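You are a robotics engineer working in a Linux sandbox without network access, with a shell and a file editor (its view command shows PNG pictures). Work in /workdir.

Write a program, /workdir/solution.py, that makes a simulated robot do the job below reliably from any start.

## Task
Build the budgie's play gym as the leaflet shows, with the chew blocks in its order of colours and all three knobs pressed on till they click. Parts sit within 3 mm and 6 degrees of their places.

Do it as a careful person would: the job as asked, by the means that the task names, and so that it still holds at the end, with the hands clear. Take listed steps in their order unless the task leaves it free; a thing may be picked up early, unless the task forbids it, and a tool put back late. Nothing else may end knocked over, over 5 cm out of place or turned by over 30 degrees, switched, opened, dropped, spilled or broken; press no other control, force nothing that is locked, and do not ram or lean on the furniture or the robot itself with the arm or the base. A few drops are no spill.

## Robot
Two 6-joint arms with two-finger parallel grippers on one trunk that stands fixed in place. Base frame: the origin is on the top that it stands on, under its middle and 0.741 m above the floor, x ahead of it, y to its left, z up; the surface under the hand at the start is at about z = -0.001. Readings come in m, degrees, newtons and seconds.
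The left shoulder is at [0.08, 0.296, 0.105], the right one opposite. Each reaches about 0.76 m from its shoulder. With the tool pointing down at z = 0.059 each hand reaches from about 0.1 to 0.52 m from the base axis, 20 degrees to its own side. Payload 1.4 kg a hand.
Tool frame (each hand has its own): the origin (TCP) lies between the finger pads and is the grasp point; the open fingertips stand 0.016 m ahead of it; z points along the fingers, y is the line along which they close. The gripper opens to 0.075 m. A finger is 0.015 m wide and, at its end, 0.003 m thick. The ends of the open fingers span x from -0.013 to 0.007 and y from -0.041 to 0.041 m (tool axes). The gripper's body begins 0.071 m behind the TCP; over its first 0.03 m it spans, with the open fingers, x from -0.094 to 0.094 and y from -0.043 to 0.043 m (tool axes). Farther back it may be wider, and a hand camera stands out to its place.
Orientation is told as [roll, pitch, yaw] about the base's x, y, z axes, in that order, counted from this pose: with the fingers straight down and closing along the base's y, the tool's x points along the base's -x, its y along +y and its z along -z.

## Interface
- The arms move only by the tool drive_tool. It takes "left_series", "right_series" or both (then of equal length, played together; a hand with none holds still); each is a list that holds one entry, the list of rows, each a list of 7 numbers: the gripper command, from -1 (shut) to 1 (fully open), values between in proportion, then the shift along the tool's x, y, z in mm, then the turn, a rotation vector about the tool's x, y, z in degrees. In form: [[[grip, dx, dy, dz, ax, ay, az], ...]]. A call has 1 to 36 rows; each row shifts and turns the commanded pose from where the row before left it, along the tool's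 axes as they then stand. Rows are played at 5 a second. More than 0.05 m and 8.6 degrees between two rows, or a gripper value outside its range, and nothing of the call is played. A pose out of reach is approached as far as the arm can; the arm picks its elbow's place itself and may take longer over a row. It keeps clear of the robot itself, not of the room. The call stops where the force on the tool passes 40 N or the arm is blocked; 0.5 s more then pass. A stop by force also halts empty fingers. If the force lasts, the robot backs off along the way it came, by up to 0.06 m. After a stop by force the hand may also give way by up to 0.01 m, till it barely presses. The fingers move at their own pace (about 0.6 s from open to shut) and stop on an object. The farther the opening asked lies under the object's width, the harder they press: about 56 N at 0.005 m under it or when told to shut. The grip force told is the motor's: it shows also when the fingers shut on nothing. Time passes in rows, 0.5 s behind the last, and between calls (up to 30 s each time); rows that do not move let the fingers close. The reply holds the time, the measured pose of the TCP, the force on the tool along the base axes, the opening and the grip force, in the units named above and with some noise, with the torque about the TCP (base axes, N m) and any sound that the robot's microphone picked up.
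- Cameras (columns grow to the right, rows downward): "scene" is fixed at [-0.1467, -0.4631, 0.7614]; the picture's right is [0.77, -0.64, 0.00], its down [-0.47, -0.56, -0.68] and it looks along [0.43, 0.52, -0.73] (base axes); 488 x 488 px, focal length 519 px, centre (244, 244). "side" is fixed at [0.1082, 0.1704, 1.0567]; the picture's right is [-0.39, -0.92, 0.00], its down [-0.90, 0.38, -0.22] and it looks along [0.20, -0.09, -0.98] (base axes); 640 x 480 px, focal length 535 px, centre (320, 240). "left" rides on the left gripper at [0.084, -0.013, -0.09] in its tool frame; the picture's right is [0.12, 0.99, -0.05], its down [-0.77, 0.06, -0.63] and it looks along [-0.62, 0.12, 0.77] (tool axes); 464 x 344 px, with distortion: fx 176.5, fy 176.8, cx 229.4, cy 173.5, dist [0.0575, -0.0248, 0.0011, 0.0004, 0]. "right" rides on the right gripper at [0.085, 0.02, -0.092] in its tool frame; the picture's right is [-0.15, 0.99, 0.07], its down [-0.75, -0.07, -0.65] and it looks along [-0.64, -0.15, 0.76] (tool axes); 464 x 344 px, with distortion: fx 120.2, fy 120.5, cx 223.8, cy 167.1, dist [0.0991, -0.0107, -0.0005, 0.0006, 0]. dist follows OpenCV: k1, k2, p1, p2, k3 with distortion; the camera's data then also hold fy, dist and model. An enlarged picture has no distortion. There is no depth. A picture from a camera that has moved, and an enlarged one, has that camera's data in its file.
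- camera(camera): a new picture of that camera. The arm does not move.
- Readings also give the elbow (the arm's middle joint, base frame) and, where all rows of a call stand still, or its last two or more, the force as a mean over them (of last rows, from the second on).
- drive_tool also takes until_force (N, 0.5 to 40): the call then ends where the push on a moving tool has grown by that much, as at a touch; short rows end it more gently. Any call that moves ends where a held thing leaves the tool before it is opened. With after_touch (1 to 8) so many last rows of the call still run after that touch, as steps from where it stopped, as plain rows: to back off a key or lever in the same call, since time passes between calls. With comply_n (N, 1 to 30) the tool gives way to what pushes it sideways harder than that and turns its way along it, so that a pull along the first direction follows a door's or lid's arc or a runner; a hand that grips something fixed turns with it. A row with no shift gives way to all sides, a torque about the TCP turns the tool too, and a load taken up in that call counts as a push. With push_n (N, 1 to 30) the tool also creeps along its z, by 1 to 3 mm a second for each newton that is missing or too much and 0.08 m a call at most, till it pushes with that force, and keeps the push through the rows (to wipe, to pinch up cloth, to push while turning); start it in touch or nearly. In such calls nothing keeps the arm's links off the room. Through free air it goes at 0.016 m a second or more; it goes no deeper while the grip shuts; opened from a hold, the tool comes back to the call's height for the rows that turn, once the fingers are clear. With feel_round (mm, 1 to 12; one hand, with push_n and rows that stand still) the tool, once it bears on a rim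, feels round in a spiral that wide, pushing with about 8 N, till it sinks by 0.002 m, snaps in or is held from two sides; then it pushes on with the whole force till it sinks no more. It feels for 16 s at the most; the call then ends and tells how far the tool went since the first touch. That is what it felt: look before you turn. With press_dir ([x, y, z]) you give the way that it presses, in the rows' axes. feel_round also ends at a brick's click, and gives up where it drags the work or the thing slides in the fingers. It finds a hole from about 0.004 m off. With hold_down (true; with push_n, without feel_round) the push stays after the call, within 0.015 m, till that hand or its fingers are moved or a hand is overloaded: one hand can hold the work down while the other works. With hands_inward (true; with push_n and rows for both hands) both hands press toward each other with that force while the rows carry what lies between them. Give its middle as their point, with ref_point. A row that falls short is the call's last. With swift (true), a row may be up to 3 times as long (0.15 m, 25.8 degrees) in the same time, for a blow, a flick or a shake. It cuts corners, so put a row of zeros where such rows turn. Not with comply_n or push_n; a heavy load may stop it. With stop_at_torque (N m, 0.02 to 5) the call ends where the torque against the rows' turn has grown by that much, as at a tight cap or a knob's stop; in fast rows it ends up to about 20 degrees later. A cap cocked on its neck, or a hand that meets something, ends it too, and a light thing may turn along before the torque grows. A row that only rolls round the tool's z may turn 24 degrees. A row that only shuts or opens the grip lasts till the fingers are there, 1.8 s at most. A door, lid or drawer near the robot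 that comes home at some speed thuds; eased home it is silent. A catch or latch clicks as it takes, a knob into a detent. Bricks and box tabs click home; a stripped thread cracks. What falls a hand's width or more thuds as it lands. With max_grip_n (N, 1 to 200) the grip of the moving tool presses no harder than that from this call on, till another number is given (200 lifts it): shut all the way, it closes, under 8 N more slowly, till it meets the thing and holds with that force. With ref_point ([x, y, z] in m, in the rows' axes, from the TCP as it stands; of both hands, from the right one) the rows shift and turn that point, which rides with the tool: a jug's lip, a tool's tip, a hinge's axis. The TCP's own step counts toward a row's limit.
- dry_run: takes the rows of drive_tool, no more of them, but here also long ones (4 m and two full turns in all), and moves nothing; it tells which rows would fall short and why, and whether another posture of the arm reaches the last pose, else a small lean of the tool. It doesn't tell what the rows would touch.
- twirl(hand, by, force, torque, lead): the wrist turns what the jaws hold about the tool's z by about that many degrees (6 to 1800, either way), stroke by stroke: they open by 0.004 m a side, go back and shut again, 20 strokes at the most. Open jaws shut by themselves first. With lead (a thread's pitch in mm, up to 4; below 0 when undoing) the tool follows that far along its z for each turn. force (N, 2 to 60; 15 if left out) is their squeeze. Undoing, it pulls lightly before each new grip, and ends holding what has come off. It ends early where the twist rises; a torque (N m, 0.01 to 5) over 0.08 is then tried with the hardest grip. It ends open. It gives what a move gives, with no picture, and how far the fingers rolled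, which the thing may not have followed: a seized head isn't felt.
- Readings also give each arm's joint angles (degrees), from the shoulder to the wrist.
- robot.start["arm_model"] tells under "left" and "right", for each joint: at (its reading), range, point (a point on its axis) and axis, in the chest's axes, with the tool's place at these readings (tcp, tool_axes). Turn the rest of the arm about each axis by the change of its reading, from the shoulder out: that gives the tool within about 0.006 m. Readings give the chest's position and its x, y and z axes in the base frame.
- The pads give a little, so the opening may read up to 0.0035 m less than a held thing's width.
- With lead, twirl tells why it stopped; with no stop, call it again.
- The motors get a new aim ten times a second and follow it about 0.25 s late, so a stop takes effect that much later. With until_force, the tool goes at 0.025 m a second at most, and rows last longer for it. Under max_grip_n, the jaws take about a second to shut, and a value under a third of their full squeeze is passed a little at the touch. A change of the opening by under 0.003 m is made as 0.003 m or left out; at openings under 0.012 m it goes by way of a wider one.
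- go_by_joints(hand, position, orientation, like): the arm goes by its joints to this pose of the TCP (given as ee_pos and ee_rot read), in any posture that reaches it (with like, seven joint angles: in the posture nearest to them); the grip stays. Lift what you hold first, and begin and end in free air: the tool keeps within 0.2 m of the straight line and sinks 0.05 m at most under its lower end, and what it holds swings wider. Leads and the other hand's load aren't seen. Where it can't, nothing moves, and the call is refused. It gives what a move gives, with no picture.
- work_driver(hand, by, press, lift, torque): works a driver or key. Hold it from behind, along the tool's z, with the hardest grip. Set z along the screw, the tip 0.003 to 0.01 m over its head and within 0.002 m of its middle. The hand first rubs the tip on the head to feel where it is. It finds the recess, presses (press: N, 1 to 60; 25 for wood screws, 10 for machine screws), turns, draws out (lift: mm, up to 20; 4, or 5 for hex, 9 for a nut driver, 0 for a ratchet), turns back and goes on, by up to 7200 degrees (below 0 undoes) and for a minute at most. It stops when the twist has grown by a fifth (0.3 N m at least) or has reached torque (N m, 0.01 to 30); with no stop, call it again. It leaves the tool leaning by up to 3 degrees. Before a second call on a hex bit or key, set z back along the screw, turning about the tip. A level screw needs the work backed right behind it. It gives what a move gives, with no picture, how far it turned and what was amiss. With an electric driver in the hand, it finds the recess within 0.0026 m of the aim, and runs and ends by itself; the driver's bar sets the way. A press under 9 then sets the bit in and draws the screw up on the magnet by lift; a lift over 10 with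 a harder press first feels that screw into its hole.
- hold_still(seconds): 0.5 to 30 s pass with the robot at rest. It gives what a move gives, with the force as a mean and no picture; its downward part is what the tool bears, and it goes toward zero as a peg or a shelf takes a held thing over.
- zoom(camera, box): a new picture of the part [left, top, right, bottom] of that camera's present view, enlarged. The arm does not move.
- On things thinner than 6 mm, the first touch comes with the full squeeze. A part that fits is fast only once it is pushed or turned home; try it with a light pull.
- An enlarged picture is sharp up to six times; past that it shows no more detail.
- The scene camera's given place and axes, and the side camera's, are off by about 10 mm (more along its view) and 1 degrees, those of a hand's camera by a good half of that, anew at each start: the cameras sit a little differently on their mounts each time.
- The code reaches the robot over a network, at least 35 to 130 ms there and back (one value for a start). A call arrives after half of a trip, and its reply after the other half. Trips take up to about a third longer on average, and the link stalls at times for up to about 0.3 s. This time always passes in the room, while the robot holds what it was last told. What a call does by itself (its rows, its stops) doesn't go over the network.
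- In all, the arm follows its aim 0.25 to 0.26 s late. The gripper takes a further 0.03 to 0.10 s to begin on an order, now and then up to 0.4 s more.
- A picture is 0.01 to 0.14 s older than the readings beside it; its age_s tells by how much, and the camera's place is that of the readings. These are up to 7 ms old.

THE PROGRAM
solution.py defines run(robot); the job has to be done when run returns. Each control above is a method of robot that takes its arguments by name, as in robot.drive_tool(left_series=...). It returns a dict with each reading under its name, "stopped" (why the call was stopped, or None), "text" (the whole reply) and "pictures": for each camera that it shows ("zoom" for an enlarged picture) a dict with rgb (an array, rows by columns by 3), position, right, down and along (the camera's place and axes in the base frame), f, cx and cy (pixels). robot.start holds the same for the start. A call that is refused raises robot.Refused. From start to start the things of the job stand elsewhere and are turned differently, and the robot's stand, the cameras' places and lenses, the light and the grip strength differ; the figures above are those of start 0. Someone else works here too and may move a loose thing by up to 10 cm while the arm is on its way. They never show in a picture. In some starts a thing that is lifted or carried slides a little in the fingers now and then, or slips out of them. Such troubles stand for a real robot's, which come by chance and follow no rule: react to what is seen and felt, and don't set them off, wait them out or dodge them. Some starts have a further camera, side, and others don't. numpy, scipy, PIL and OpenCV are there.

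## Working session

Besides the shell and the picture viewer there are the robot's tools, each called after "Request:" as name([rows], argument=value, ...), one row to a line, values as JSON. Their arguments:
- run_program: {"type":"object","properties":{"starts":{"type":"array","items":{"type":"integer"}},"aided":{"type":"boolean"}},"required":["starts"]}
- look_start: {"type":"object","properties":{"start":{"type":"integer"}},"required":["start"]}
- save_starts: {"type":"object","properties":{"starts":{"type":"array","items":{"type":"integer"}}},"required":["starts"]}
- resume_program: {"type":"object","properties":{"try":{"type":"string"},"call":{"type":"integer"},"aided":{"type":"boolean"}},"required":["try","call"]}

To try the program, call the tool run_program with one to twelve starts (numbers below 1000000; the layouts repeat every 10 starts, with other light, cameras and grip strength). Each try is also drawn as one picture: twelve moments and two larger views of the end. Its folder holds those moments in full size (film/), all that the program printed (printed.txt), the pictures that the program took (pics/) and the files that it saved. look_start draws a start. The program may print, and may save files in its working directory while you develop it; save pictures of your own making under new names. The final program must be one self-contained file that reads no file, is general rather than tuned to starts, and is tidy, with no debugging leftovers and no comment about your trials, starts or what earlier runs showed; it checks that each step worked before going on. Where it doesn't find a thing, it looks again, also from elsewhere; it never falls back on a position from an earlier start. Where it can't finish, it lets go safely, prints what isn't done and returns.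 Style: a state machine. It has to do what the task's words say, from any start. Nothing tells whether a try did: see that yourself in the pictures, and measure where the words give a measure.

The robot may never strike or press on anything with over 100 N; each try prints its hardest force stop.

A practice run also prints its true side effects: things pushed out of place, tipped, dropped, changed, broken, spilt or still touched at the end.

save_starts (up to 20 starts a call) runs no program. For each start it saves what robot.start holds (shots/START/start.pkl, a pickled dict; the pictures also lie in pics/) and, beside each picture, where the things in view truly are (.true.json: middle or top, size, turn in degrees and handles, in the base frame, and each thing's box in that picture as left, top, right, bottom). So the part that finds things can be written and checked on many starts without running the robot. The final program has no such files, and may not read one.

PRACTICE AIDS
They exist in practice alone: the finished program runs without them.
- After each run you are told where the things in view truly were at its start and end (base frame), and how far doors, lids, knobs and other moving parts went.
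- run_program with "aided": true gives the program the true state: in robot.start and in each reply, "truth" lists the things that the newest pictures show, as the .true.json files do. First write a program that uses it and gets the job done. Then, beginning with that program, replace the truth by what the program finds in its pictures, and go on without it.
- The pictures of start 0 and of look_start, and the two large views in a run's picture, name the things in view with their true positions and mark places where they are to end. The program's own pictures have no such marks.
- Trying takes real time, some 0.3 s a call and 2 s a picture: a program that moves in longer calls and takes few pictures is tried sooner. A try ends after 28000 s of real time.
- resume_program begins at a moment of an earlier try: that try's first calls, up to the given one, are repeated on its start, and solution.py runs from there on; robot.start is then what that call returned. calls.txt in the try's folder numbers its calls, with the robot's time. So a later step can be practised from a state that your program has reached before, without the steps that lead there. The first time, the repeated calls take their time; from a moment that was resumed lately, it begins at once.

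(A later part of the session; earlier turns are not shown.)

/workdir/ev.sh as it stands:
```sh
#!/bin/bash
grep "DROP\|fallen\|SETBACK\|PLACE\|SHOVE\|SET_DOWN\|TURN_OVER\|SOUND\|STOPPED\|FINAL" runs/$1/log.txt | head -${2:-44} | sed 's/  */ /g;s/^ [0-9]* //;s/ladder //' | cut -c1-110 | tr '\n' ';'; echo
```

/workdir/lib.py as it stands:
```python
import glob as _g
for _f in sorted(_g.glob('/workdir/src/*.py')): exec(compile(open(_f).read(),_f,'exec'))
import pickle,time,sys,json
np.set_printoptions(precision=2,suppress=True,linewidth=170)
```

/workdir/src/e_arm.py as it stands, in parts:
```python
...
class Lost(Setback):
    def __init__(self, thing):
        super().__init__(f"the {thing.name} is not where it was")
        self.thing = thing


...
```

```bash
cd /workdir && sed -i 's/\\|width//' ev.sh && for s in 321 323 326 328; do echo == $s; ./ev.sh 052_start$s 75 | sed 's/fallen \[[^]]*\]/fallen/g;s/[0-9.]* SOUND[^;]*;//g;s/PLACE //g;s/ is not where it was/ lost/g;s/\.[0-9] / /g'; done
```

```text
== 321
196 side right 1 ;224 DROP side board (0, -150) 0.04;226 SETBACK the side lost;330 fallen 0.15 T[-1. -2. 2.] 61 pic 179 0.77 0.59 0.48 0.46 0.44 T[-1. -2. 2.] 61;330 side right 9 ;370 side right 4 ;416 rung right 2 ;454 rung right 2 ;487 rung right 1 ;516 chew post right 2 ;553 cup right 1 ;569 DROP cup board (60, 20) 0.060000000000000005;571 SETBACK the cup lost;587 cup right 2 ;621 block right 2 ;636 DROP block board (50, -20) 0.08000000000000002;638 SETBACK the block lost;655 block right 5 ;692 block right 2 ;731 block right 2 ;762 block right 7 ;790 purple knob right 3 ;829 swing post left 1 ;849 DROP swing post board (60, -10) 0.29000000000000004;851 SETBACK the swing post lost;970 fallen -0.07 pic 413 0.46 0.43 0.38 0.32 0.31 T[-32. 122. 66.] 0;982 fallen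 -0.07 pic 414 0.48 0.43 0.40 0.38 0.34 T[-54. 134. 50.] 0;996 fallen -0.07 pic 415 0.36 0.35 0.33 0.29 0.26 T[-177. 211. 48.] 21;1012 fallen -0.07 pic 416 0.22 0.19 0.19 0.18 0.17 T[ 9. 10. -20.] 0;1012 swing post left 2 ;1090 swing post right 5 ;1151 beam right 7 ;1211 red knob right 3 ;1004 1013 1249 red knob right 3 ;1054 1063 1299 swing right 9 ;1063 1299 STATE TURN_OVER ;1073 1317 STATE SET_DOWN ;1081 1335 swing right 9 ;1159 1436 SETBACK the cup is no longer in its place;1174 1454 cup right 2 ;1176 1461 SETBACK the cup has moved;1179 1466 cup right 2 ;1250 1554 FINAL side 0.3/0 side 0.3/0 rung 0.5/0 rung 0.9/0 rung 0.8/0 post 0.5/0 cup 0.2/0 lock 0.4/0 lock ;
== 323
288 side left 1 ;317 DROP side board (40, 0) 0.05;319 SETBACK the side lost;353 side right 0 ;388 side left 2 ;433 rung left 1 ;468 rung left 2 ;500 rung right 1 ;546 chew post left 1 ;569 DROP chew post board (60, -130) 0.04;571 SETBACK the chew post lost;598 chew post left inf ;598 STATE SHOVE ;609 SETBACK the chew post lost;734 fallen -0.04 T[-4. -5. 5.] 66 pic 665 0.65 0.54 0.54 0.39 0.38 T[-4. -5. 5.] 66;734 chew post left inf ;734 STATE SHOVE ;734 SETBACK the chew post lost;867 fallen -0.05 T[-2. 0. 8.] 66 pic 778 0.71 0.49 0.41 0.38 0.36 T[-2. 0. 8.] 66;867 chew post left inf ;867 STATE SHOVE ;1005 fallen -0.07 pic 907 0.57 0.53 0.48 0.43 0.33 T[-4. -9. 6.] 61;1018 fallen -0.05 T[-5. -3. 5.] 61 pic 908 0.71 0.61 0.53 0.48 0.30 T[-5. -3. 5.] 61;1018 chew post left inf ;1018 STATE SHOVE ;1018 SETBACK the chew post lost;1149 fallen -0.07 pic 1019 0.69 0.66 0.50 0.45 0.40 T[-4. -8. 12.] 61;1162 fallen -0.07 pic 1020 0.73 0.60 0.43 0.40 0.34 T[-4. -4. 8.] 61;1175 fallen 0.08 T[-2. 1. 3.] 61 pic 1021 0.77 0.56 0.52 0.40 0.40 T[-2. 1. 3.] 61;1175 chew post right 6 ;1188 SETBACK the chew post has moved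;1195 chew post right 3 ;1227 cup left 1 ;1271 block right 1 ;1322 block right 2 ;1001 1357 block right 2 ;1037 1391 block right 2 ;1066 1418 purple knob left 3 ;1074 1438 SETBACK the fingers did not get round the part;1078 1450 purple knob left 4 ;1091 1473 DROP purple knob board (40, -20) 0.11000000000000001;1093 1475 SETBACK the purple knob lost;1110 1492 purple knob right 4 ;1145 1154 1533 swing post left 2 ;1216 1588 swing post left 1 ;1266 1630 beam left 5 ;1279 1652 DROP beam board (50, -80) 0.12000000000000002;1281 1654 SETBACK the beam lost;1286 1662 beam right 7 ;1323 1698 red knob left 2 ;1355 1364 1745 red knob left 2 ;1393 1402 1781 swing right 10 ;1416 1811 DROP swing board (30, -90) 0.1;1418 1813 SETBACK the swing lost;1464 1912 fallen -0.07 pic 1251 0.42 0.25 0.21 0.20 0.13 T[12. 2. -5.] 28;1466 1931 fallen -0.07 pic 1252 0.26 0.25 0.22 0.22 0.18 T[71. -5. 41.] 28;1469 1954 fallen -0.07 pic 1253 0.30 0.30 0.30 0.23 0.17 T[71. -4. 41.] 28;1471 1967 fallen -0.07 pic 1254 0.15 0.11 0.10 0.09 0.08 T[-248. -447. 27.] 28;1471 1967 SETBACK no swing is to be found;1504 2029 swing left 51 stopover;1504 2029 STATE TURN_OVER ;1507 2044 SETBACK the swing lost;1562 2158 fallen -0.07 pic 1354 0.25 0.24 0.16 0.11 0.11 T[70. -6. 43.] 28;1564 2172 fallen -0.07 pic 1355 0.27 0.26 0.25 0.14 0.12 T[68. -9. 40.] 28;1566 2187 fallen -0.07 pic 1356 0.17 0.13 0.12 0.11 0.10 T[71. -3. 40.] 28;1569 2203 fallen -0.07 pic 1357 0.11 0.11 0.06 0.06 0.03 T[-299. -457. -0.] 28;1569 2203 SETBACK no swing is to be found;1627 2326 fallen -0.07 pic 1418 0.29 0.28 0.27 0.17 0.17 T[69. -5. 41.] 28;1629 2338 fallen -0.07 pic 1419 0.28 0.28 0.24 0.21 0.13 T[70. -4. 40.] 28;1632 2356 fallen -0.07 pic 1420 0.28 0.28 0.27 0.24 0.24 T[70. -4. 39.] 28;1634 2368 fallen -0.07 pic 1421 0.20 0.08 0.06 0.05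 0.04 T[-238. 9. 19.] 28;1634 2368 SETBACK no swing is to be found;
== 326
209 side right 5 stopover;233 STATE SET_DOWN ;245 side left 1 ;264 DROP side board (135, 0) 0.29000000000000004;267 SETBACK the side lost;401 fallen -0.07 pic 374 0.48 0.33 0.28 0.27 0.25 T[ 8. 6. -8.] 5;422 fallen -0.03 T[ 2. 1. -7.] 5 pic 375 0.66 0.65 0.25 0.22 0.21 T[ 2. 1. -7.] 5;422 side right 0 ;472 side left 6 stopover;493 STATE SET_DOWN ;506 side right 0 ;541 rung right 1 ;562 DROP rung board (150, 0) 0.05;564 SETBACK the rung lost;570 rung right 2 ;611 rung right 2 ;642 rung left inf ;642 STATE SHOVE ;642 SETBACK the rung lost;649 rung left inf ;649 STATE SHOVE ;649 SETBACK the rung lost;681 rung left inf ;681 STATE SHOVE ;681 SETBACK the rung lost;705 rung left inf ;705 STATE SHOVE ;705 SETBACK the rung lost;750 rung left inf ;750 STATE SHOVE ;750 SETBACK the rung lost;784 rung left inf ;784 STATE SHOVE ;784 SETBACK the rung lost;823 rung left inf ;823 STATE SHOVE ;823 SETBACK the rung lost;
== 328
195 side left 1 ;223 DROP side board (-50, -90) 0.05;224 SETBACK the side lost;244 side left 4 ;278 side left inf ;278 STATE SHOVE ;304 side left inf ;304 STATE SHOVE ;304 SETBACK the side lost;334 side left inf ;334 STATE SHOVE ;334 SETBACK the side lost;367 side left inf ;367 STATE SHOVE ;367 SETBACK the side lost;398 side left inf ;398 STATE SHOVE ;398 SETBACK the side lost;429 side left inf ;429 STATE SHOVE ;429 SETBACK the side lost;462 side left inf ;462 STATE SHOVE ;462 SETBACK the side lost;495 side left inf ;495 STATE SHOVE ;495 SETBACK the side lost;
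```

```bash
cd /workdir && ls && md5sum solution.py old/solution_048.py && wc -l src/*.py && cat solution.py | head -30
```

```text
__pycache__
boardfits.pkl
boardfits2.pkl
build.py
cal1.py
chain.py
ckpt.py
cmp.py
colstat.py
cover.py
cs.sh
d2.py
d3.py
dev0.py
dev1.py
dev_resume.py
devv.py
diag.py
disturb.py
drops.py
dry2.pkl
e1.py
e2.py
e3.py
e4.py
e5.py
e6.py
e7.py
e8.py
ed.py
ev.sh
face.py
fail.pkl
finit.pkl
fl.sh
fo.py
hooks.py
judge.py
kin.pkl
lf1.py
lg.sh
lib.py
m.sh
mont.py
names.py
o1
o2
off.py
old
p1.txt
p2.txt
pc.py
pics
plantest.py
pm.py
pm.sh
pt.sh
raw.py
refit.py
rest.py
runs
seg.sh
settled.py
shares.py
shots
solution.py
src
stands.py
start0
stub.sh
sw1.py
t1.py
t2.py
t3.py
t4.py
t5.py
t6.py
t7.py
used.py
v
views.pkl
f6bdfda083f934cd9363301f0dfa736e  solution.py
803d865a0dd0d73e61652ed9510dbbec  old/solution_048.py
   226 src/a_geom.py
   244 src/b_shapes.py
   337 src/c_vision.py
    92 src/d_rig.py
   184 src/e_arm.py
   121 src/f_parts.py
   180 src/g_space.py
   332 src/h_eyes.py
   237 src/i_plan.py
   163 src/j_gauge.py
   400 src/k_fitter.py
   266 src/z_job.py
  2782 total
exec(open('/workdir/lib.py').read());exec(open('/workdir/hooks.py').read());exec(open('/workdir/drops.py').read())
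PATIENCE=6
n=int(os.getcwd().split('start')[-1]);B='board'
arm_drops({321:[('ladder side',B,(0,-150)),('cup',B,(60,20)),('block',B,(50,-20)),('swing post',B,(60,-10))],
 323:[('ladder side',B,(40,0)),('chew post',B,(60,-130)),('purple knob',B,(40,-20)),('beam',B,(50,-80)),('swing',B,(30,-90))],
 326:[('ladder side',B,(135,0)),('rung',B,(150,0)),('red knob',B,(40,0))],
 328:[('ladder side',B,(-50,-90)),('rung',B,(-40,-30)),('chew post',B,(138,0)),('block',B,(-55,-34)),('beam',B,(-55,-34)),('swing',B,(-55,-34))]}[n])
if n in(321,326): force_turn()
def run(robot): dev(robot,side=n%2==0)
```

```bash
cd /workdir && diff -r old/src_048 src | grep -v '^Only in' | head -500
```

```text
diff -r old/src_048/c_vision.py src/c_vision.py
70c70
<         self.masks, self.gaps = {}, {}
---
>         self.masks, self.gaps, self.known = {}, {}, np.zeros(self.rgb.shape[:2], np.uint8)
105a106,112
>     def discount(self, bodies):
>         """Keeps the edges of known bodies out of later searches."""
>         for line in (outline(self, body, bodies, 2000) for body in bodies):
>             for pixel, depth in zip(np.rint(line.pixels).astype(int).tolist(), line.depth):
>                 cv2.circle(self.known, pixel, 2 + int(MM * self.f / depth), 1, -1)
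>         self.gaps.clear()
> 
111a119
>             edges &= self.known == 0
diff -r old/src_048/f_parts.py src/f_parts.py
60c60,61
<             *(pinches(s, (35.9, 0, 76), way * X, -Z, 35.8, 12, every_lean, cost=0.3) for way in ways)]),
---
>             *(pinches(s, (35.9, 0, 76), way * X, -Z, 35.8, 12, every_lean, cost=0.3) for way in ways),
>             *(pinches(s, (35.9, 0, 76), way * X, face * Y, 35.8, 3, (-33, 25, 35, 45), cost=5) for way in ways for face in ways)]),
63c64
<         "chew post": Kind(s, post_pieces(116.5, 34), 1300, all_round, (lying,), [
---
>         "chew post": Kind(s, post_pieces(116.5, 34), 1300, all_round, (lying, UPRIGHT), [
66c67
<         "swing post": Kind(s, post_pieces(192, 170), 3000, all_round, (lying,), [
---
>         "swing post": Kind(s, post_pieces(192, 170), 3000, all_round, (lying, UPRIGHT), [
78,79c79,80
<             pinches(s, (x, 0, 0), way * Z, face * Y, 14, 5.5, (-20, 0, 15, 30), (-22, 0, 22), abs(x) / 60)
<             for way in ways for face in ways for x in (-20, 0, 20)], touches=[
---
>             pinches(s, (x, 0, 0), way * Z, face * Y, 14, 5.5, leans, cants, cost + abs(x) / 60) for way in ways for face in ways
>             for x in (-20, 0, 20) for leans, cants, cost in (((-20, 0, 15, 30), (-22, 0, 22), 0), ((38, 45), (0,), 5))], touches=[
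diff -r old/src_048/g_space.py src/g_space.py
67a68,90
>     def propped(self, part):
>         """Whether a loose part lies on or against something else."""
>         return not part.base and clearance(apply(part.T, part.shape.skin), self.standing([part])).min() < 3 * MM
> 
>     def relief(self, centre):
>         """A function that tells, for points around a centre, how high over the table the things under them reach."""
>         steps, levels = np.arange(-0.3, 0.3, 3 * MM), np.arange(0, 0.11, 2 * MM)
>         ground, things = corners(steps + centre[0], steps + centre[1], [self.rig.table]), self.standing()
>         tops = np.max([level * (clearance(ground + level * Z, things) < MM) for level in levels], 0).reshape(len(steps), -1)
>         return lambda points: tops[tuple(np.rint(np.interp(points[..., k] - centre[k], steps, range(len(steps)))).astype(int) for k in (0, 1))]
> 
>     def settled(self, shape, poses, relief):
>         """The poses that a shape tips into when it is let down onto other things in the given level ones.
>         Those in which it would tumble off are left out."""
>         slopes, tipped = corners(*[np.linspace(-0.7, 0.7, 29)] * 2, [0]), []
>         for T in poses:
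>             skin = apply(T, shape.skin)
>             middle, depths = skin.mean(0), self.rig.table + relief(skin) - skin[:, 2]
>             rises = (depths - slopes @ (skin - middle).T).max(1)
>             if norm(slope := slopes[rises.argmin()]) < 0.69:
>                 tipped.append(pose(middle + rises.min() * Z, np.cross(slope, Z)) @ shifted(T, -middle))
>         return tipped
> 
diff -r old/src_048/h_eyes.py src/h_eyes.py
13a14,18
> def level_frame(body, point):
>     """Level axes at a point, told in a body's frame."""
>     return inverse(body.T) @ pose(point)
> 
> 
213a219,243
> 
>     def find_fallen(self, part, centre):
>         """Looks around a point for a part that lies on or against other things, by the edges that nothing else accounts for."""
>         others, relief, steps = self.world.standing(), self.world.relief(centre), np.arange(-0.18, 0.19, 0.024)
>         spots = corners(steps + centre[0], steps + centre[1], [self.rig.table])
>         spots = spots[norm((spots - centre)[:, :2]) < 0.19]
>         view = self.snap(self.face(spots[::5] + 0.04 * Z), spots, 0.02)
>         around = [(view, thing) for thing in others if norm(thing.middle - centre) < 0.22 and thing.colour]
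>         stand = leeway(5, 0.7, level_frame(view.frame, centre))
>         search(around, view.frame, [view.frame.T], stand, others)
>         Fit(around, [Link(view.frame, stand)], others)
>         view.discount(others)
>         tops = spots + np.outer(relief(spots) + 0.015, Z)
>         spots, best = spots[view.inside(view.project(tops)) & ~hidden_by(view.blockers + others, view.T[:3, 3], tops)], (-0.07, None)
>         for rest, turn in itertools.product(part.kind.rests, turns(Z, 12)):
>             part.T, level = rest, inverse(rest) @ pose(apply(rest, part.shape.middle))
>             if not (starts := self.world.settled(part.shape, [pose(spot) @ turn @ rest for spot in spots], relief)):
>                 continue
>             search([(view, part)], part, starts, leeway((9, 9, 2), (3, 3, 10), level), others, 200)
>             share = Fit([(view, part)], [Link(part, leeway(2, 2, level))], others).share(part) * min(outline(view, part, others).shown / 0.65, 1)
>             best = max(best, (share - self.proof_needed(part, others), part.T), key=lambda entry: entry[0])
>             log('FALLEN',view,part,share,others)
>         part.T = best[1]
>         log('  fallen',centre,'%.2f'%best[0],TRUE(part) if part.T is not None else '')
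>         return part.T is not None
diff -r old/src_048/i_plan.py src/i_plan.py
34a35
>     plans: int = 0
93a95
> DEAD_END = 40  # the least cost of a grip that doesn't lead to the part's place
128a131,137
>     def perches(self, swing):
>         """The ways to stand the swing on one end of its bar, leaning so that it topples onto its other face."""
>         poses = self.free_places(swing)
>         poses = products(poses[poses[:, 2, 1] * swing.T[2, 1] < 0], [spin(Z, 76 * DEG), spin(Z, -76 * DEG)])
>         poses[:, 2, 3] += self.world.rig.table - apply(poses, swing.shape.points)[..., 2].min(1)
>         return Berth(lifts(poses, 0, 0.03))
> 
177a187,188
>             upward = (berth.ways[:, 0, 2, :3] @ np.array([grip.T[:3, 2] for grip in part.kind.grips]).T).min(0)
>             afterward = own + np.minimum(puts, DEAD_END + 10 * (1 + upward))
180c191
<                 plans.append(best(there + 3 + min((there + own + puts).min(), 40 - 10 * T[2, :3] @ berth.ways[0, 0, 2, :3]), T))
---
>                 plans.append(best(there + 3 + (there + afterward).min(), T))
223c234
<         rests = [T for T in part.kind.rests if T[2, 2] > -0.5]
---
>         rests = [T for T in part.kind.rests if T[2, 2] > -0.5 and apply(T, part.shape.middle)[2] < 0.05]
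diff -r old/src_048/j_gauge.py src/j_gauge.py
5,9d4
< def level_frame(body, point):
<     """Level axes at a point, told in a body's frame."""
<     return inverse(body.T) @ pose(point)
< 
< 
46c41
<         expected, best = part.T, (0, part.T)
---
>         expected, best, tilt = part.T, (0, part.T), 3 * self.world.propped(part)
48,49c43,44
<             search([(view, part)], part, [expected], leeway((off, off, off / 3), (0, 0, off * turn), level), others)
<             share = Fit([(view, part)], [Link(part, leeway(2, (0.4, 0.4, 2 * turn), level))], others).share(part)
---
>             search([(view, part)], part, [expected], leeway((off, off, off / 3), (tilt, tilt, off * turn), level), others)
>             share = Fit([(view, part)], [Link(part, leeway(2, (0.4 + tilt, 0.4 + tilt, 2 * turn), level))], others).share(part)
diff -r old/src_048/k_fitter.py src/k_fitter.py
382c382,385
<         berth = min(offers, key=lambda offer: offer[0])[1]
---
>         self.lay(arm, min(offers, key=lambda offer: offer[0])[1])
> 
>     def lay(self, arm, berth):
>         part = arm.held
diff -r old/src_048/z_job.py src/z_job.py
5a6
> MOST_PLANS = 25  # for one place
15a17
>     TURN_OVER = auto()
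149a152,155
>         if self.plan and self.plan.part.T is None:
>             for centre in (self.last_seen, self.last_seen, self.world.board.middle, self.world.rack.middle):
>                 if self.eyes.find_fallen(self.plan.part, np.r_[centre[:2], self.rig.table]):
>                     break
157c163
<         """Picks the part, the arm and the grip for the next place."""
---
>         """Picks the part, the arm and the grip for the next place. A part that has fallen where it is in the way goes first."""
161a168,170
>         self.place.plans += 1
>         if self.place.plans > MOST_PLANS:
>             return State.GIVE_UP
163c172
<         self.plan = min(plans, key=lambda plan: plan.cost)
---
>         self.plan = min(plans, key=lambda plan: plan.cost - 20 * self.world.propped(plan.part))
170c179
<         return State.PICK
---
>         return State.TURN_OVER if self.place.name == "swing" and self.plan.cost > DEAD_END else State.PICK
175a185,197
>         return State.SURVEY
> 
>     def turn_over(self):
>         """Gets the swing onto its other face, since no grip on this one can hang it."""
>         swing, berth = self.plan.part, self.planner.perches(self.plan.part)
>         self.plan = self.planner.plan(swing, berth, 0.7 * len(self.setbacks))
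>         if self.plan.cost > DEAD_END:
>             return State.SHOVE
>         if self.plan.stopover is not None:
>             return State.PICK
>         self.fitter.pick(self.plan)
>         self.fitter.lay(self.plan.arm, berth)
>         self.last_seen, swing.T = swing.middle, None
```

```bash
cd /workdir && cp old/solution_048.py solution.py && cat src/i_plan.py
```

```text
# ---------------------------------------------------------------- the leaflet's steps

KNOB_PUSH = 28
HOOKED, AT_TIPS, UNHOOKED, PASSING = 3, 4, 5, 7  # stations on the swing's way, counted from its place outward


@dataclass
class Berth:
    """Where a part is taken from or put. Each way lists the part's poses from there out into free air,
    the hand may stray from it by about `stray`, and its camera should see some of the `landmark`."""
    ways: np.ndarray
    costs: np.ndarray = 0.0
    push: float = 0.0
    stray: float = 3 * MM
    landmark: Thing = None


def lifts(poses, *rises):
    return np.stack([shifted(poses, rise * Z) for rise in rises], 1)


@dataclass(eq=False)
class Place:
    """A place in the finished gym, in nominal millimetres on the board. A part first meets its hosts when it is
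    `depth` over it; each host comes with the point on it that the place lies over."""
    name: str
    at: tuple
    depth: float
    hosts: list = field(default_factory=list)
    colour: str = None
    under: object = None
    part: Thing = None
    plans: int = 0

    @property
    def supports(self):
        return [host for host, _ in self.hosts] + [self.under] * bool(self.under)

    def takes(self, part):
        return part.name == self.name and self.colour in (None, part.colour)


def leaflet_places(colours):
    """All places, in the order of the leaflet's steps."""
    sides = [Place("ladder side", (*slot, 18), 12) for slot in SLOTS]
    rungs = [Place("rung", (SLOTS[0][0] + x, np.mean(SLOTS, 0)[1], 11.5 + top), 11, [(side, (x, 0, top)) for side in sides]) for x, top in NOTCHES]
    chew_post, cup = Place("chew post", (*CHEW_HOLE, POST_FOOT), BOARD_TOP - POST_FOOT), Place("cup", (*CUP_HOLE, 18), 12)
    blocks = [Place("block", (*CHEW_HOLE, 53 + 18 * i), 82.5 - 18 * i, [(chew_post, (0, 0, 116))], colour) for i, colour in enumerate(colours)]
    purple_knob = Place("purple knob", (*CHEW_HOLE, 116), 10.5, blocks[0].hosts)
    for under, place in zip(blocks, [*blocks[1:], purple_knob]):
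        place.under = under
    posts = [Place("swing post", (*hole, POST_FOOT), BOARD_TOP - POST_FOOT) for hole in POST_HOLES]
    beam = Place("beam", (*np.mean(POST_HOLES, 0), 186), 22, [(post, (0, 0, 190)) for post in posts])
    red_knobs = [Place("red knob", (*post.at[:2], 192), 10, [(post, (0, 0, 190))], under=beam) for post in posts]
    swing = Place("swing", (*beam.at[:2], 186 - HOOK_SEAT), 0, under=beam)
    return [*sides, *rungs, chew_post, cup, *blocks, purple_knob, *posts, beam, *red_knobs, swing]


def goal_of(world, place):
    """The pose that a part has in its place, following the hosts as they stand."""
    T = world.on(world.board, *place.at) @ (spin(X, np.pi / 2) if place.name == "rung" else UPRIGHT)
    if place.hosts:
        points = np.array([world.on(host.part, *point)[:3, 3] for host, point in place.hosts])
        feet = np.array([world.on(world.board, *host.at)[:3, 3] for host, _ in place.hosts])
        T[:3, :3] = spin(Z, np.cross(unit(feet[-1] - feet[0]), unit(points[-1] - points[0]))[2])[:3, :3] @ T[:3, :3]
        T[:2, 3] = points[:, :2].mean(0)
    return T


def tightness(gaps, stray):
    """What it costs to pass things so closely."""
    return 2 * stray / MM * np.exp(-np.maximum(gaps, -2 * MM) / stray)


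def hooking_berth(goal, scale, swing, obstacles):
    """The ways to hang the swing: held out to one side, its hooks go round the beam, then it is let down.
    From the ladder's side they first pass under the beam."""
    to_hooks, stray = pose(HOOK_SEAT * scale * MM * Z), 6 * MM
    over_the_beam, onward = ((-0.3, 2), (-0.5, 13), (5, 21), (15, 23)), {1: ((24, 15), (24, -4), (13, -24)), -1: ((23, 22), (29, 20), (35, 18))}
    angles = [(side, first, last) for side in onward for first in (30, 40, 50, 58, 66, 76) for last in (10, 20, 30, 40, 50) if last <= first]
    ways = np.array([[goal @ to_hooks @ spin(X, -side * angle * DEG) @ pose(np.r_[0, shift] * scale * MM) @ inverse(to_hooks) for angle, shift in (
        *((last + (first - last) * step / HOOKED, (0, step / 1.5)) for step in range(HOOKED)),
        *((first, shift) for shift in over_the_beam + onward[side]))] for side, first, last in angles])
    gaps = clearance(apply(ways, swing.shape.skin), obstacles).min((1, 2))
    return Berth(ways, np.where(gaps > stray, (np.array(angles)[:, 2] / 21) ** 2 + tightness(gaps, stray), np.inf), stray=stray)


# ---------------------------------------------------------------- planning grips

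STANDOFF = 0.03
PICK_SLACK, RELEASE_SLACK = 0.014, 0.008
STROKE, SHOVING_WIDTH = 0.05, 0.008
DEAD_END = 40  # the least cost of a grip that doesn't lead to the part's place


@dataclass
class Plan:
    cost: float
    arm: Arm = None
    part: Thing = None
    grip: Grip = None
    hold: np.ndarray = None
    stopover: np.ndarray = None


class Planner:
    def __init__(self, world):
        self.world = world

    def rise(self, part, T):
        """How far a part must be lifted from a pose to come free of what it stands in or is threaded on."""
        rises = np.arange(0.03, 0.12, 0.01)
        points = apply(T, part.shape.skin) + (rises[:, None, None] - 0.008) * Z
        return rises[np.argmax(clearance(points, self.world.obstacles([part])).min(1) > 2 * MM)]

    def berth_at(self, part, T):
        return Berth(lifts(T @ part.kind.symmetries, 0, self.rise(part, T)))

    def berth_in(self, place, part):
        goal, depth = goal_of(self.world, place), place.depth * self.world.scale * MM
        if place.name == "swing":
            sway = (goal_of(self.world, place.under) - self.world.on(self.world.board, *place.under.at))[:3, 3]
            return hooking_berth(shifted(goal, sway), self.world.scale, part, self.world.obstacles([part, place.under.part]))
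        rolls = np.array([0, 6, -6] if place.name == "beam" else [0])
        ways = lifts(goal @ products(nudges(np.outer(rolls * DEG, np.r_[0, 0, 0, X])), part.kind.symmetries), 0, depth, depth + 0.02)
        return Berth(ways, np.repeat(np.abs(rolls) / 3, len(part.kind.symmetries)), KNOB_PUSH * ("knob" in place.name),
                     landmark=None if place.hosts else self.world.board)

    def perches(self, swing):
        """The ways to stand the swing on one end of its bar, leaning so that it topples onto its other face."""
        poses = self.free_places(swing)
        poses = products(poses[poses[:, 2, 1] * swing.T[2, 1] < 0], [spin(Z, 76 * DEG), spin(Z, -76 * DEG)])
        poses[:, 2, 3] += self.world.rig.table - apply(poses, swing.shape.points)[..., 2].min(1)
        return Berth(lifts(poses, 0, 0.03))

    def rate(self, arm, part, berth, holds, widths, slack):
        """What it costs to move the part along each of the berth's ways (columns) with each hold (rows)."""
        tools = (berth.ways.swapaxes(0, 1)[:, :, None] @ inverse(holds)).reshape(berth.ways.shape[1], -1, 4, 4)
        placed, widths = np.repeat(berth.ways[:, 0], len(holds), 0), np.tile(widths, len(berth.ways))
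        q = joints_for(arm.hand, np.array([tools[0] @ pose(-STANDOFF * Z), *tools]))
        costs, live = np.full(len(widths), np.inf), np.flatnonzero((joint_room(q).min(0) > -3 * DEG) & (tools[0, :, 2, 2] < 0.1))
        if len(live):
            q, widths, obstacles = q[:, live], widths[live], self.world.surroundings(arm, [part])
            pressing = q[1] + leaning_on(arm.hand, q[1], tools[0, live, :3, 3], -berth.push * Z)
            room = arm.room(np.array([*q, pressing])).min(0) / DEG
            openings = widths + slack * (np.arange(len(q)) < 2)[:, None]
            gaps, heights = self.world.gaps(arm, q.reshape(-1, 6), openings.ravel(), obstacles)
            centres, radii, _ = arm.balls(q[1], widths + 2 * PICK_SLACK)
            gap = np.min([*gaps.reshape(len(q), -1), *heights.reshape(len(q), -1) + 5 * MM,
                          (part.shape.distance(apply(inverse(placed[live]), centres)) - radii).min(1)], 0)
            sight = apply(tools[0, live], np.outer(np.linspace(0.25, 0.85, 5), arm.mount[:3, 3]))
            blind = np.interp(clearance(sight, obstacles).min(1), (0, 10 * MM), (4, 0))
            if berth.landmark:
                seen = apply(inverse(tools[-1, live] @ arm.mount) @ berth.landmark.T, berth.landmark.shape.skin[::7])
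                blind += np.interp((np.abs(seen[..., :2]) < seen[..., 2:] * arm.field_of_view).all(2).mean(1), (0, 0.14), (9, 0))
            strain = 0.8 * q[1, :, 4] ** 2 + 0.15 * q[1, :, 5] ** 2 + tightness(spare_reach(q).min(0) / 3, berth.stray)
            cramp = np.interp(room, (0, 2, 4, 8, 20), (12, 5, 2.2, 0.8, 0))
            possible = (room > -0.5) & (gap > -MM) if part is arm.held else (room > 1) & (gap > 0.5 * MM)
            costs[live] = np.where(possible, blind + strain + cramp + tightness(gap, berth.stray), np.inf)
        return costs.reshape(len(berth.ways), -1).T + berth.costs

    def table(self, part, berth, slack, grips=None):
        """For each arm, the cost of each grip on each of the berth's ways."""
        grips = grips or part.kind.grips
        holds, widths = inverse(np.array([grip.T for grip in grips])), np.array([grip.width for grip in grips])
        return np.array([self.rate(arm, part, berth, holds, widths, slack) for arm in self.world.arms.values()])

    def plan(self, part, berth, shun):
        """The cheapest way to get a part to its berth: at once, or by way of a free place on the table.
        Chance adds up to `shun` to each grip's cost, so that a grip that failed isn't tried over and over."""
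        start = self.berth_at(part, part.T)
        own = np.array([grip.cost for grip in part.kind.grips])
        picks = self.table(part, start, PICK_SLACK) + own[:, None]
        picks += CHANCE.uniform(0, shun, picks.shape[:2])[..., None] + CHANCE.uniform(0, shun, picks.shape)
        puts = self.table(part, berth, RELEASE_SLACK).min(2)

        def best(onward, stopover=None):
            total = picks + onward[..., None]
            a, g, k = np.unravel_index(total.argmin(), total.shape)
            grip = part.kind.grips[g]
            return Plan(total[a, g, k], self.world.arms[HANDS[a]], part, grip, inverse(start.ways[k, 0] @ grip.T) @ part.T, stopover)

        plans = [best(puts)]
        if plans[0].cost > 6 + (puts + own).min() and np.isfinite(picks).any():
            upward = (berth.ways[:, 0, 2, :3] @ np.array([grip.T[:3, 2] for grip in part.kind.grips]).T).min(0)
            afterward = own + np.minimum(puts, DEAD_END + 10 * (1 + upward))
            for T in self.free_places(part):
                there = self.table(part, self.berth_at(part, T), PICK_SLACK).min(2)
                plans.append(best(there + 3 + (there + afterward).min(), T))
                if len(plans) > 12 and min(plan.cost for plan in plans) < 6 + len(plans) / 3:
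                    break
        return min(plans, key=lambda plan: plan.cost)

    def touch(self, part, T):
        """The easiest way to get the fingers round a fitted part, were it at the pose T."""
        costs = self.table(part, Berth(lifts(T @ part.kind.symmetries, 0), stray=5 * MM), PICK_SLACK, part.kind.touches)
        costs += np.array([[grip.cost] for grip in part.kind.touches])
        a, g, k = np.unravel_index(costs.argmin(), costs.shape)
        grip = part.kind.touches[g]
        return Plan(costs[a, g, k], self.world.arms[HANDS[a]], part, grip, inverse(part.kind.symmetries[k] @ grip.T))

    def shove(self, part):
        """An arm and four poses of its tool, from free air to the stroke's end, that push a part to where it is easier to grip."""
        skin, obstacles, offers = apply(part.T, part.shape.skin), self.world.obstacles([part]), []
        tilts = nudges(np.pad(corners((-35, -15, 0, 15, 35), (-43, -30, -15, 0, 15, 30, 43), [0]) * DEG, ((0, 0), (3, 0))))
        tools = products(turns(Z, 12) @ spin(Y, np.pi), tilts) @ pose(-0.016 * Z)
        for way in turns(Z, 16)[:, :3, 0]:
            room = clearance(skin + np.linspace(0, STROKE, 6)[:, None, None] * way, obstacles).min(1)
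            if room.min() < min(room[0], 6 * MM) - MM:
                continue
            gripping = self.table(part, self.berth_at(part, shifted(part.T, 0.8 * STROKE * way)), PICK_SLACK).min()
            outcome = min(gripping, 15) - 30 * room[-1] - 2 * way @ unit(0.3 * X - part.middle)
            behind = np.r_[part.middle[:2], skin[:, 2].min() + 8 * MM] + (((skin - part.middle) @ way).min() - 0.008) * way
            poses = np.array([shifted(tools, behind + step * way + up * Z) for step, up in ((-0.014, 0.03), (-0.014, 0), (STROKE / 2, 0), (STROKE, 0))])
            for arm in self.world.arms.values():
                q = joints_for(arm.hand, poses)
                live = np.flatnonzero(arm.room(q).min(0) > 3 * DEG)
                if len(live):
                    gaps, heights = np.min([self.world.gaps(arm, q[k, live], SHOVING_WIDTH, self.world.surroundings(arm, [part] * (k > 1)))
                                            for k in range(4)], 0)
                    costs = np.where(np.minimum(gaps, heights + 2 * MM) > MM, tightness(gaps, 6 * MM) + tools[live, 2, 2], np.inf)
                    if np.isfinite(costs).any():
                        offers.append((costs.min() + outcome, arm, poses[:, live[costs.argmin()]]))
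        if not offers:
            raise Lost(part)
        return min(offers, key=lambda offer: offer[0])[1:]

    def free_places(self, part, count=60):
        """Poses in which the part could lie on the table, well clear of everything."""
        spots = np.c_[CHANCE.uniform(0.12, 0.52, 3000), CHANCE.normal(0, 0.16, 3000), np.full(3000, self.world.rig.table)]
        poses = nudges(np.c_[spots, np.outer(CHANCE.uniform(-np.pi, np.pi, 3000), Z)])
        rests = [T for T in part.kind.rests if T[2, 2] > -0.5 and apply(T, part.shape.middle)[2] < 0.05]
        poses = poses @ np.array(rests)[np.maximum(CHANCE.integers(-1, len(rests), 3000), 0)]
        points = apply(poses, part.shape.skin[::1 + len(part.shape.skin) // 30])
        return poses[clearance(points, self.world.obstacles([part])).min(1) > 0.025][:count]
```

```bash
cd /workdir && cat src/z_job.py
```

```text
# ---------------------------------------------------------------- the state machine

PATIENCE = 8  # setbacks in a row before the job is given up
MOST_PLANS = 25  # for one place
MOST_STEPS = 300


class State(Enum):
    WAKE = auto()
    CALIBRATE = auto()
    READ = auto()
    SURVEY = auto()
    CHOOSE = auto()
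    SHOVE = auto()
    TURN_OVER = auto()
    PICK = auto()
    SET_DOWN = auto()
    FIT = auto()
    INSPECT = auto()
    SET_TRUE = auto()
    RECOVER = auto()
    GIVE_UP = auto()
    DONE = auto()


class Job:
    """Each state is a method that does its step, checks it and returns the next state."""

    def __init__(self, robot):
        self.robot, self.rig = robot, Rig()
        self.arms = {hand: Arm(robot, hand, self.rig) for hand in HANDS}
        self.world = World(self.rig, self.arms)
        self.eyes, self.planner = Eyes(robot, self.world), Planner(self.world)
        self.gauge = Gauge(self.eyes)
        self.fitter = Fitter(self.gauge, self.planner)
        self.places, self.plan, self.last_seen = [], None, None
        self.setbacks, self.interrupted, self.trued = [], None, []

    @property
    def place(self):
        """The next place to fill."""
        return next((place for place in self.places if not place.part), None)

    def run(self, state=State.WAKE):
        for _ in range(MOST_STEPS):
            if state is State.DONE:
                return
            log('STATE',state.name,CHECKPOINT(self,state))
            try:
                state = getattr(self, state.name.lower())()
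            except (Setback, self.robot.Refused) as setback:
                print(f"{state.name}: {setback}")
                log('SETBACK',setback)
                self.setbacks.append(setback)
                if isinstance(setback, Lost) and setback.thing in self.world.parts:
                    self.forget(setback.thing)
                self.interrupted = self.interrupted if state is State.RECOVER else state
                state = State.RECOVER if len(self.setbacks) <= PATIENCE else State.GIVE_UP
        self.give_up()

    def spares(self):
        """The parts at hand that suit the next place."""
        return [part for part in self.world.standing() if self.place.takes(part) and part.base is not self.world.board]

    def require(self, things, near=None):
        if not self.eyes.find(things, near):
            raise Setback("not found: " + ", ".join(thing.name for thing in things if thing.T is None))

    def forget(self, thing):
        """Notes that a thing has to be looked for, and so has all that was fitted onto it."""
        if thing.T is not None:
            self.last_seen = thing.middle
            thing.missed_at.append(thing.middle)
        thing.base, thing.seat = None, None
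        self.world.put(thing, None)
        for place in self.places:
            if place.part and (place.part is thing or not all(below.part for below in place.supports)):
                place.part.T, place.part.base, place.part.seat, place.part = None, None, None, None

    def take_stock(self, base):
        """Forgets the board or the rack if it has gone, or else those things on it that have.
        Returns the parts that weren't seen but must be there, since others rest on them."""
        unseen, proven = self.gauge.missing(base), []
        for place in reversed(self.places):
            if place.part and (place.part not in unseen or place.part in proven):
                proven += [below.part for below in place.supports]
        for thing in [base] if base in unseen else [thing for thing in unseen if thing not in proven]:
            log('GONE',thing.name)
            self.forget(thing)
        return [thing for thing in unseen if thing in proven]

    def park(self):
        for arm in self.arms.values():
            self.world.park(arm)

    def wake(self):
        """Draws the hands back and finds how their cameras sit."""
        for arm in self.arms.values():
            bearing = arm.q[0] / DEG * np.sign(ARM_BASE[arm.hand][1])
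            drawn_back = posture(arm.hand, bearing, 0.2, max(arm.T[2, 3], 0.17), 8)
            arm.follow(arm.paced(np.linspace(arm.q, drawn_back, 30), 0.15))
        for arm in self.arms.values():
            for bearing in (20, -20, 55):
                self.world.travel(arm, posture(arm.hand, bearing, 0.17, 0.13, -12))
                if self.eyes.calibrate_mount(arm):
                    break
            self.world.park(arm)
        return State.CALIBRATE

    def calibrate(self):
        """Finds the board, the rack and the leaflet, and learns the arms' errors from how they see the board.
        The leaflet is sought first so that the arms keep clear of it, and again as the errors become known."""
        world, eyes = self.world, self.eyes
        self.require([world.board])
        eyes.find([world.leaflet], looks=0)
        for _ in range(2):
            for arm in self.arms.values():
                for camera in eyes.fixed:
                    eyes.sight_board(camera)
                steady = eyes.calibrate_arm(arm)
                eyes.choose_rest(arm)
                world.park(arm)
                if not steady and len(self.setbacks) < PATIENCE / 2:
                    eyes.start_afresh()
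                    raise Lost(world.board)
            world.leaflet.T = None
            world.rescale()
            self.require([world.rack, world.leaflet], 0.5 * X)
        return State.READ

    def read(self):
        colours = self.eyes.read_order()
        print("The blocks go on in this order:", ", ".join(colours))
        self.places, self.setbacks = leaflet_places(colours), []
        return State.SURVEY

    def survey(self):
        """Finds whatever is not found yet. A part that was lost may have dropped into its place, or back into the rack."""
        self.park()
        self.require([self.world.board, self.world.rack], self.last_seen)
        for arm in self.arms.values():
            self.eyes.choose_rest(arm)
        if self.plan and self.plan.part.T is None and self.place and self.place.takes(self.plan.part):
            if len(self.setbacks) > 1 or norm((self.last_seen - goal_of(self.world, self.place)[:3, 3])[:2]) < 0.08:
                self.fitter.confirm(self.plan.part, self.place)
        for part in self.world.parts:
            if part.T is None and part.stall:
                self.gauge.on_seat(part, self.world.rack, part.stall)
        self.eyes.find(self.world.parts if self.plan else self.world.things, self.last_seen, thorough=self.plan is not None)
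        if self.plan and self.plan.part.T is None:
            for centre in (self.last_seen, self.last_seen, self.world.board.middle, self.world.rack.middle):
                if self.eyes.find_fallen(self.plan.part, np.r_[centre[:2], self.rig.table]):
                    break
        if self.plan and self.plan.arm.held:
            return State.FIT if self.plan.stopover is None and self.place.takes(self.plan.part) else State.SET_DOWN
        if self.place and not self.spares():
            raise Setback(f"no {self.place.name} is to be found")
        return State.CHOOSE

    def choose(self):
        """Picks the part, the arm and the grip for the next place. A part that has fallen where it is in the way goes first."""
        if self.place is None:
            return State.INSPECT
        if not self.spares():
            return State.SURVEY
        self.place.plans += 1
        if self.place.plans > MOST_PLANS:
            return State.GIVE_UP
        plans = [self.planner.plan(part, self.planner.berth_in(self.place, part), 0.7 * len(self.setbacks)) for part in self.spares()]
        self.plan = min(plans, key=lambda plan: plan.cost - 20 * self.world.propped(plan.part))
        log('PLACE',self.place.name,self.plan.arm.hand,'%.1f'%self.plan.cost,'stopover' if self.plan.stopover is not None else '')
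        fumbling = self.interrupted is State.PICK and len(self.setbacks) in (3, 6)
        if not self.plan.part.base and (fumbling or not np.isfinite(self.plan.cost)):
            return State.SHOVE
        if not np.isfinite(self.plan.cost):
            raise Lost(self.plan.part.base)
        return State.TURN_OVER if self.place.name == "swing" and self.plan.cost > DEAD_END else State.PICK

    def shove(self):
        self.interrupted = None
        self.fitter.shove(self.plan.part)
        self.last_seen, self.plan.part.T = self.plan.part.middle, None
        return State.SURVEY

    def turn_over(self):
        """Gets the swing onto its other face, since no grip on this one can hang it."""
        swing, berth = self.plan.part, self.planner.perches(self.plan.part)
        self.plan = self.planner.plan(swing, berth, 0.7 * len(self.setbacks))
        if self.plan.cost > DEAD_END:
            return State.SHOVE
        if self.plan.stopover is not None:
            return State.PICK
        self.fitter.pick(self.plan)
        self.fitter.lay(self.plan.arm, berth)
        self.last_seen, swing.T = swing.middle, None
        return State.SURVEY

    def pick(self):
        self.fitter.pick(self.plan)
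        return State.FIT if self.plan.stopover is None else State.SET_DOWN

    def set_down(self):
        self.fitter.set_down(self.plan.arm, self.plan.stopover)
        return State.CHOOSE

    def fit(self):
        self.last_seen = goal_of(self.world, self.place)[:3, 3]
        (self.fitter.hang if self.place.name == "swing" else self.fitter.insert)(self.plan.arm, self.place)
        self.setbacks.clear()
        return State.CHOOSE

    def inspect(self):
        """Looks the finished gym over and takes the hands away."""
        unseen = self.take_stock(self.world.board)
        if self.place:
            raise Setback(f"the {self.place.name} is no longer in its place")
        for name in ("block", "swing"):
            parts = [part for part in self.world.parts if part.name == name]
            self.gauge.examine(self.world.board, np.vstack([part.box for part in parts]))
            log('  examined',*[p.deviation/spread(1,1) for p in parts],TRUEX())
            if untrue := [part for part in parts if part.needs_truing and self.trued.count(part) < 4]:
                self.trued.append(untrue[0])
                return State.SET_TRUE
        self.park()
        askew = [place.name for place in self.places if place.part in unseen or not place.part.in_place]
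        log('FINAL',*['%s %.1f/%.0f'%(p.name[-4:],norm(p.part.deviation[:3])*1e3,norm(p.part.deviation[3:])/DEG) for p in self.places])
        print(f"Built, but not seen to sit true: {', '.join(askew)}" if askew else "The play gym is built.")
        return State.DONE

    def set_true(self):
        (self.fitter.centre if self.trued[-1].name == "swing" else self.fitter.square)(self.trued[-1])
        return State.INSPECT

    def recover(self):
        """Frees the hands and works out what has to be found again."""
        setback = self.setbacks[-1]
        for arm in self.arms.values():
            self.fitter.back_off(arm)
        if not self.places:
            return self.interrupted
        if isinstance(setback, Lost) and setback.thing.T is not None:
            self.take_stock(setback.thing)
        all_found = all(thing.T is not None for thing in (self.world.board, self.world.rack))
        return State.SET_DOWN if all_found and self.plan and self.plan.arm.held and len(self.setbacks) % 2 == 0 else State.SURVEY

    def give_up(self):
        """Lays down what the hands hold, takes them away and tells what is left."""
        fitter = self.fitter
        for arm in self.arms.values():
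            with suppress(Setback, self.robot.Refused):
                fitter.back_off(arm)
            for get_rid_of_part in (fitter.set_down, fitter.set_down, fitter.lower, fitter.let_go):
                with suppress(Setback, self.robot.Refused):
                    if arm.held:
                        get_rid_of_part(arm)
            with suppress(Setback, self.robot.Refused):
                self.world.park(arm)
        left = [place.name for place in self.places or leaflet_places(BLOCK_COLOURS) if not place.part]
        print("Not done:", ", ".join(left) or "the last check")
        return State.DONE


def run(robot):
    Job(robot).run()
```

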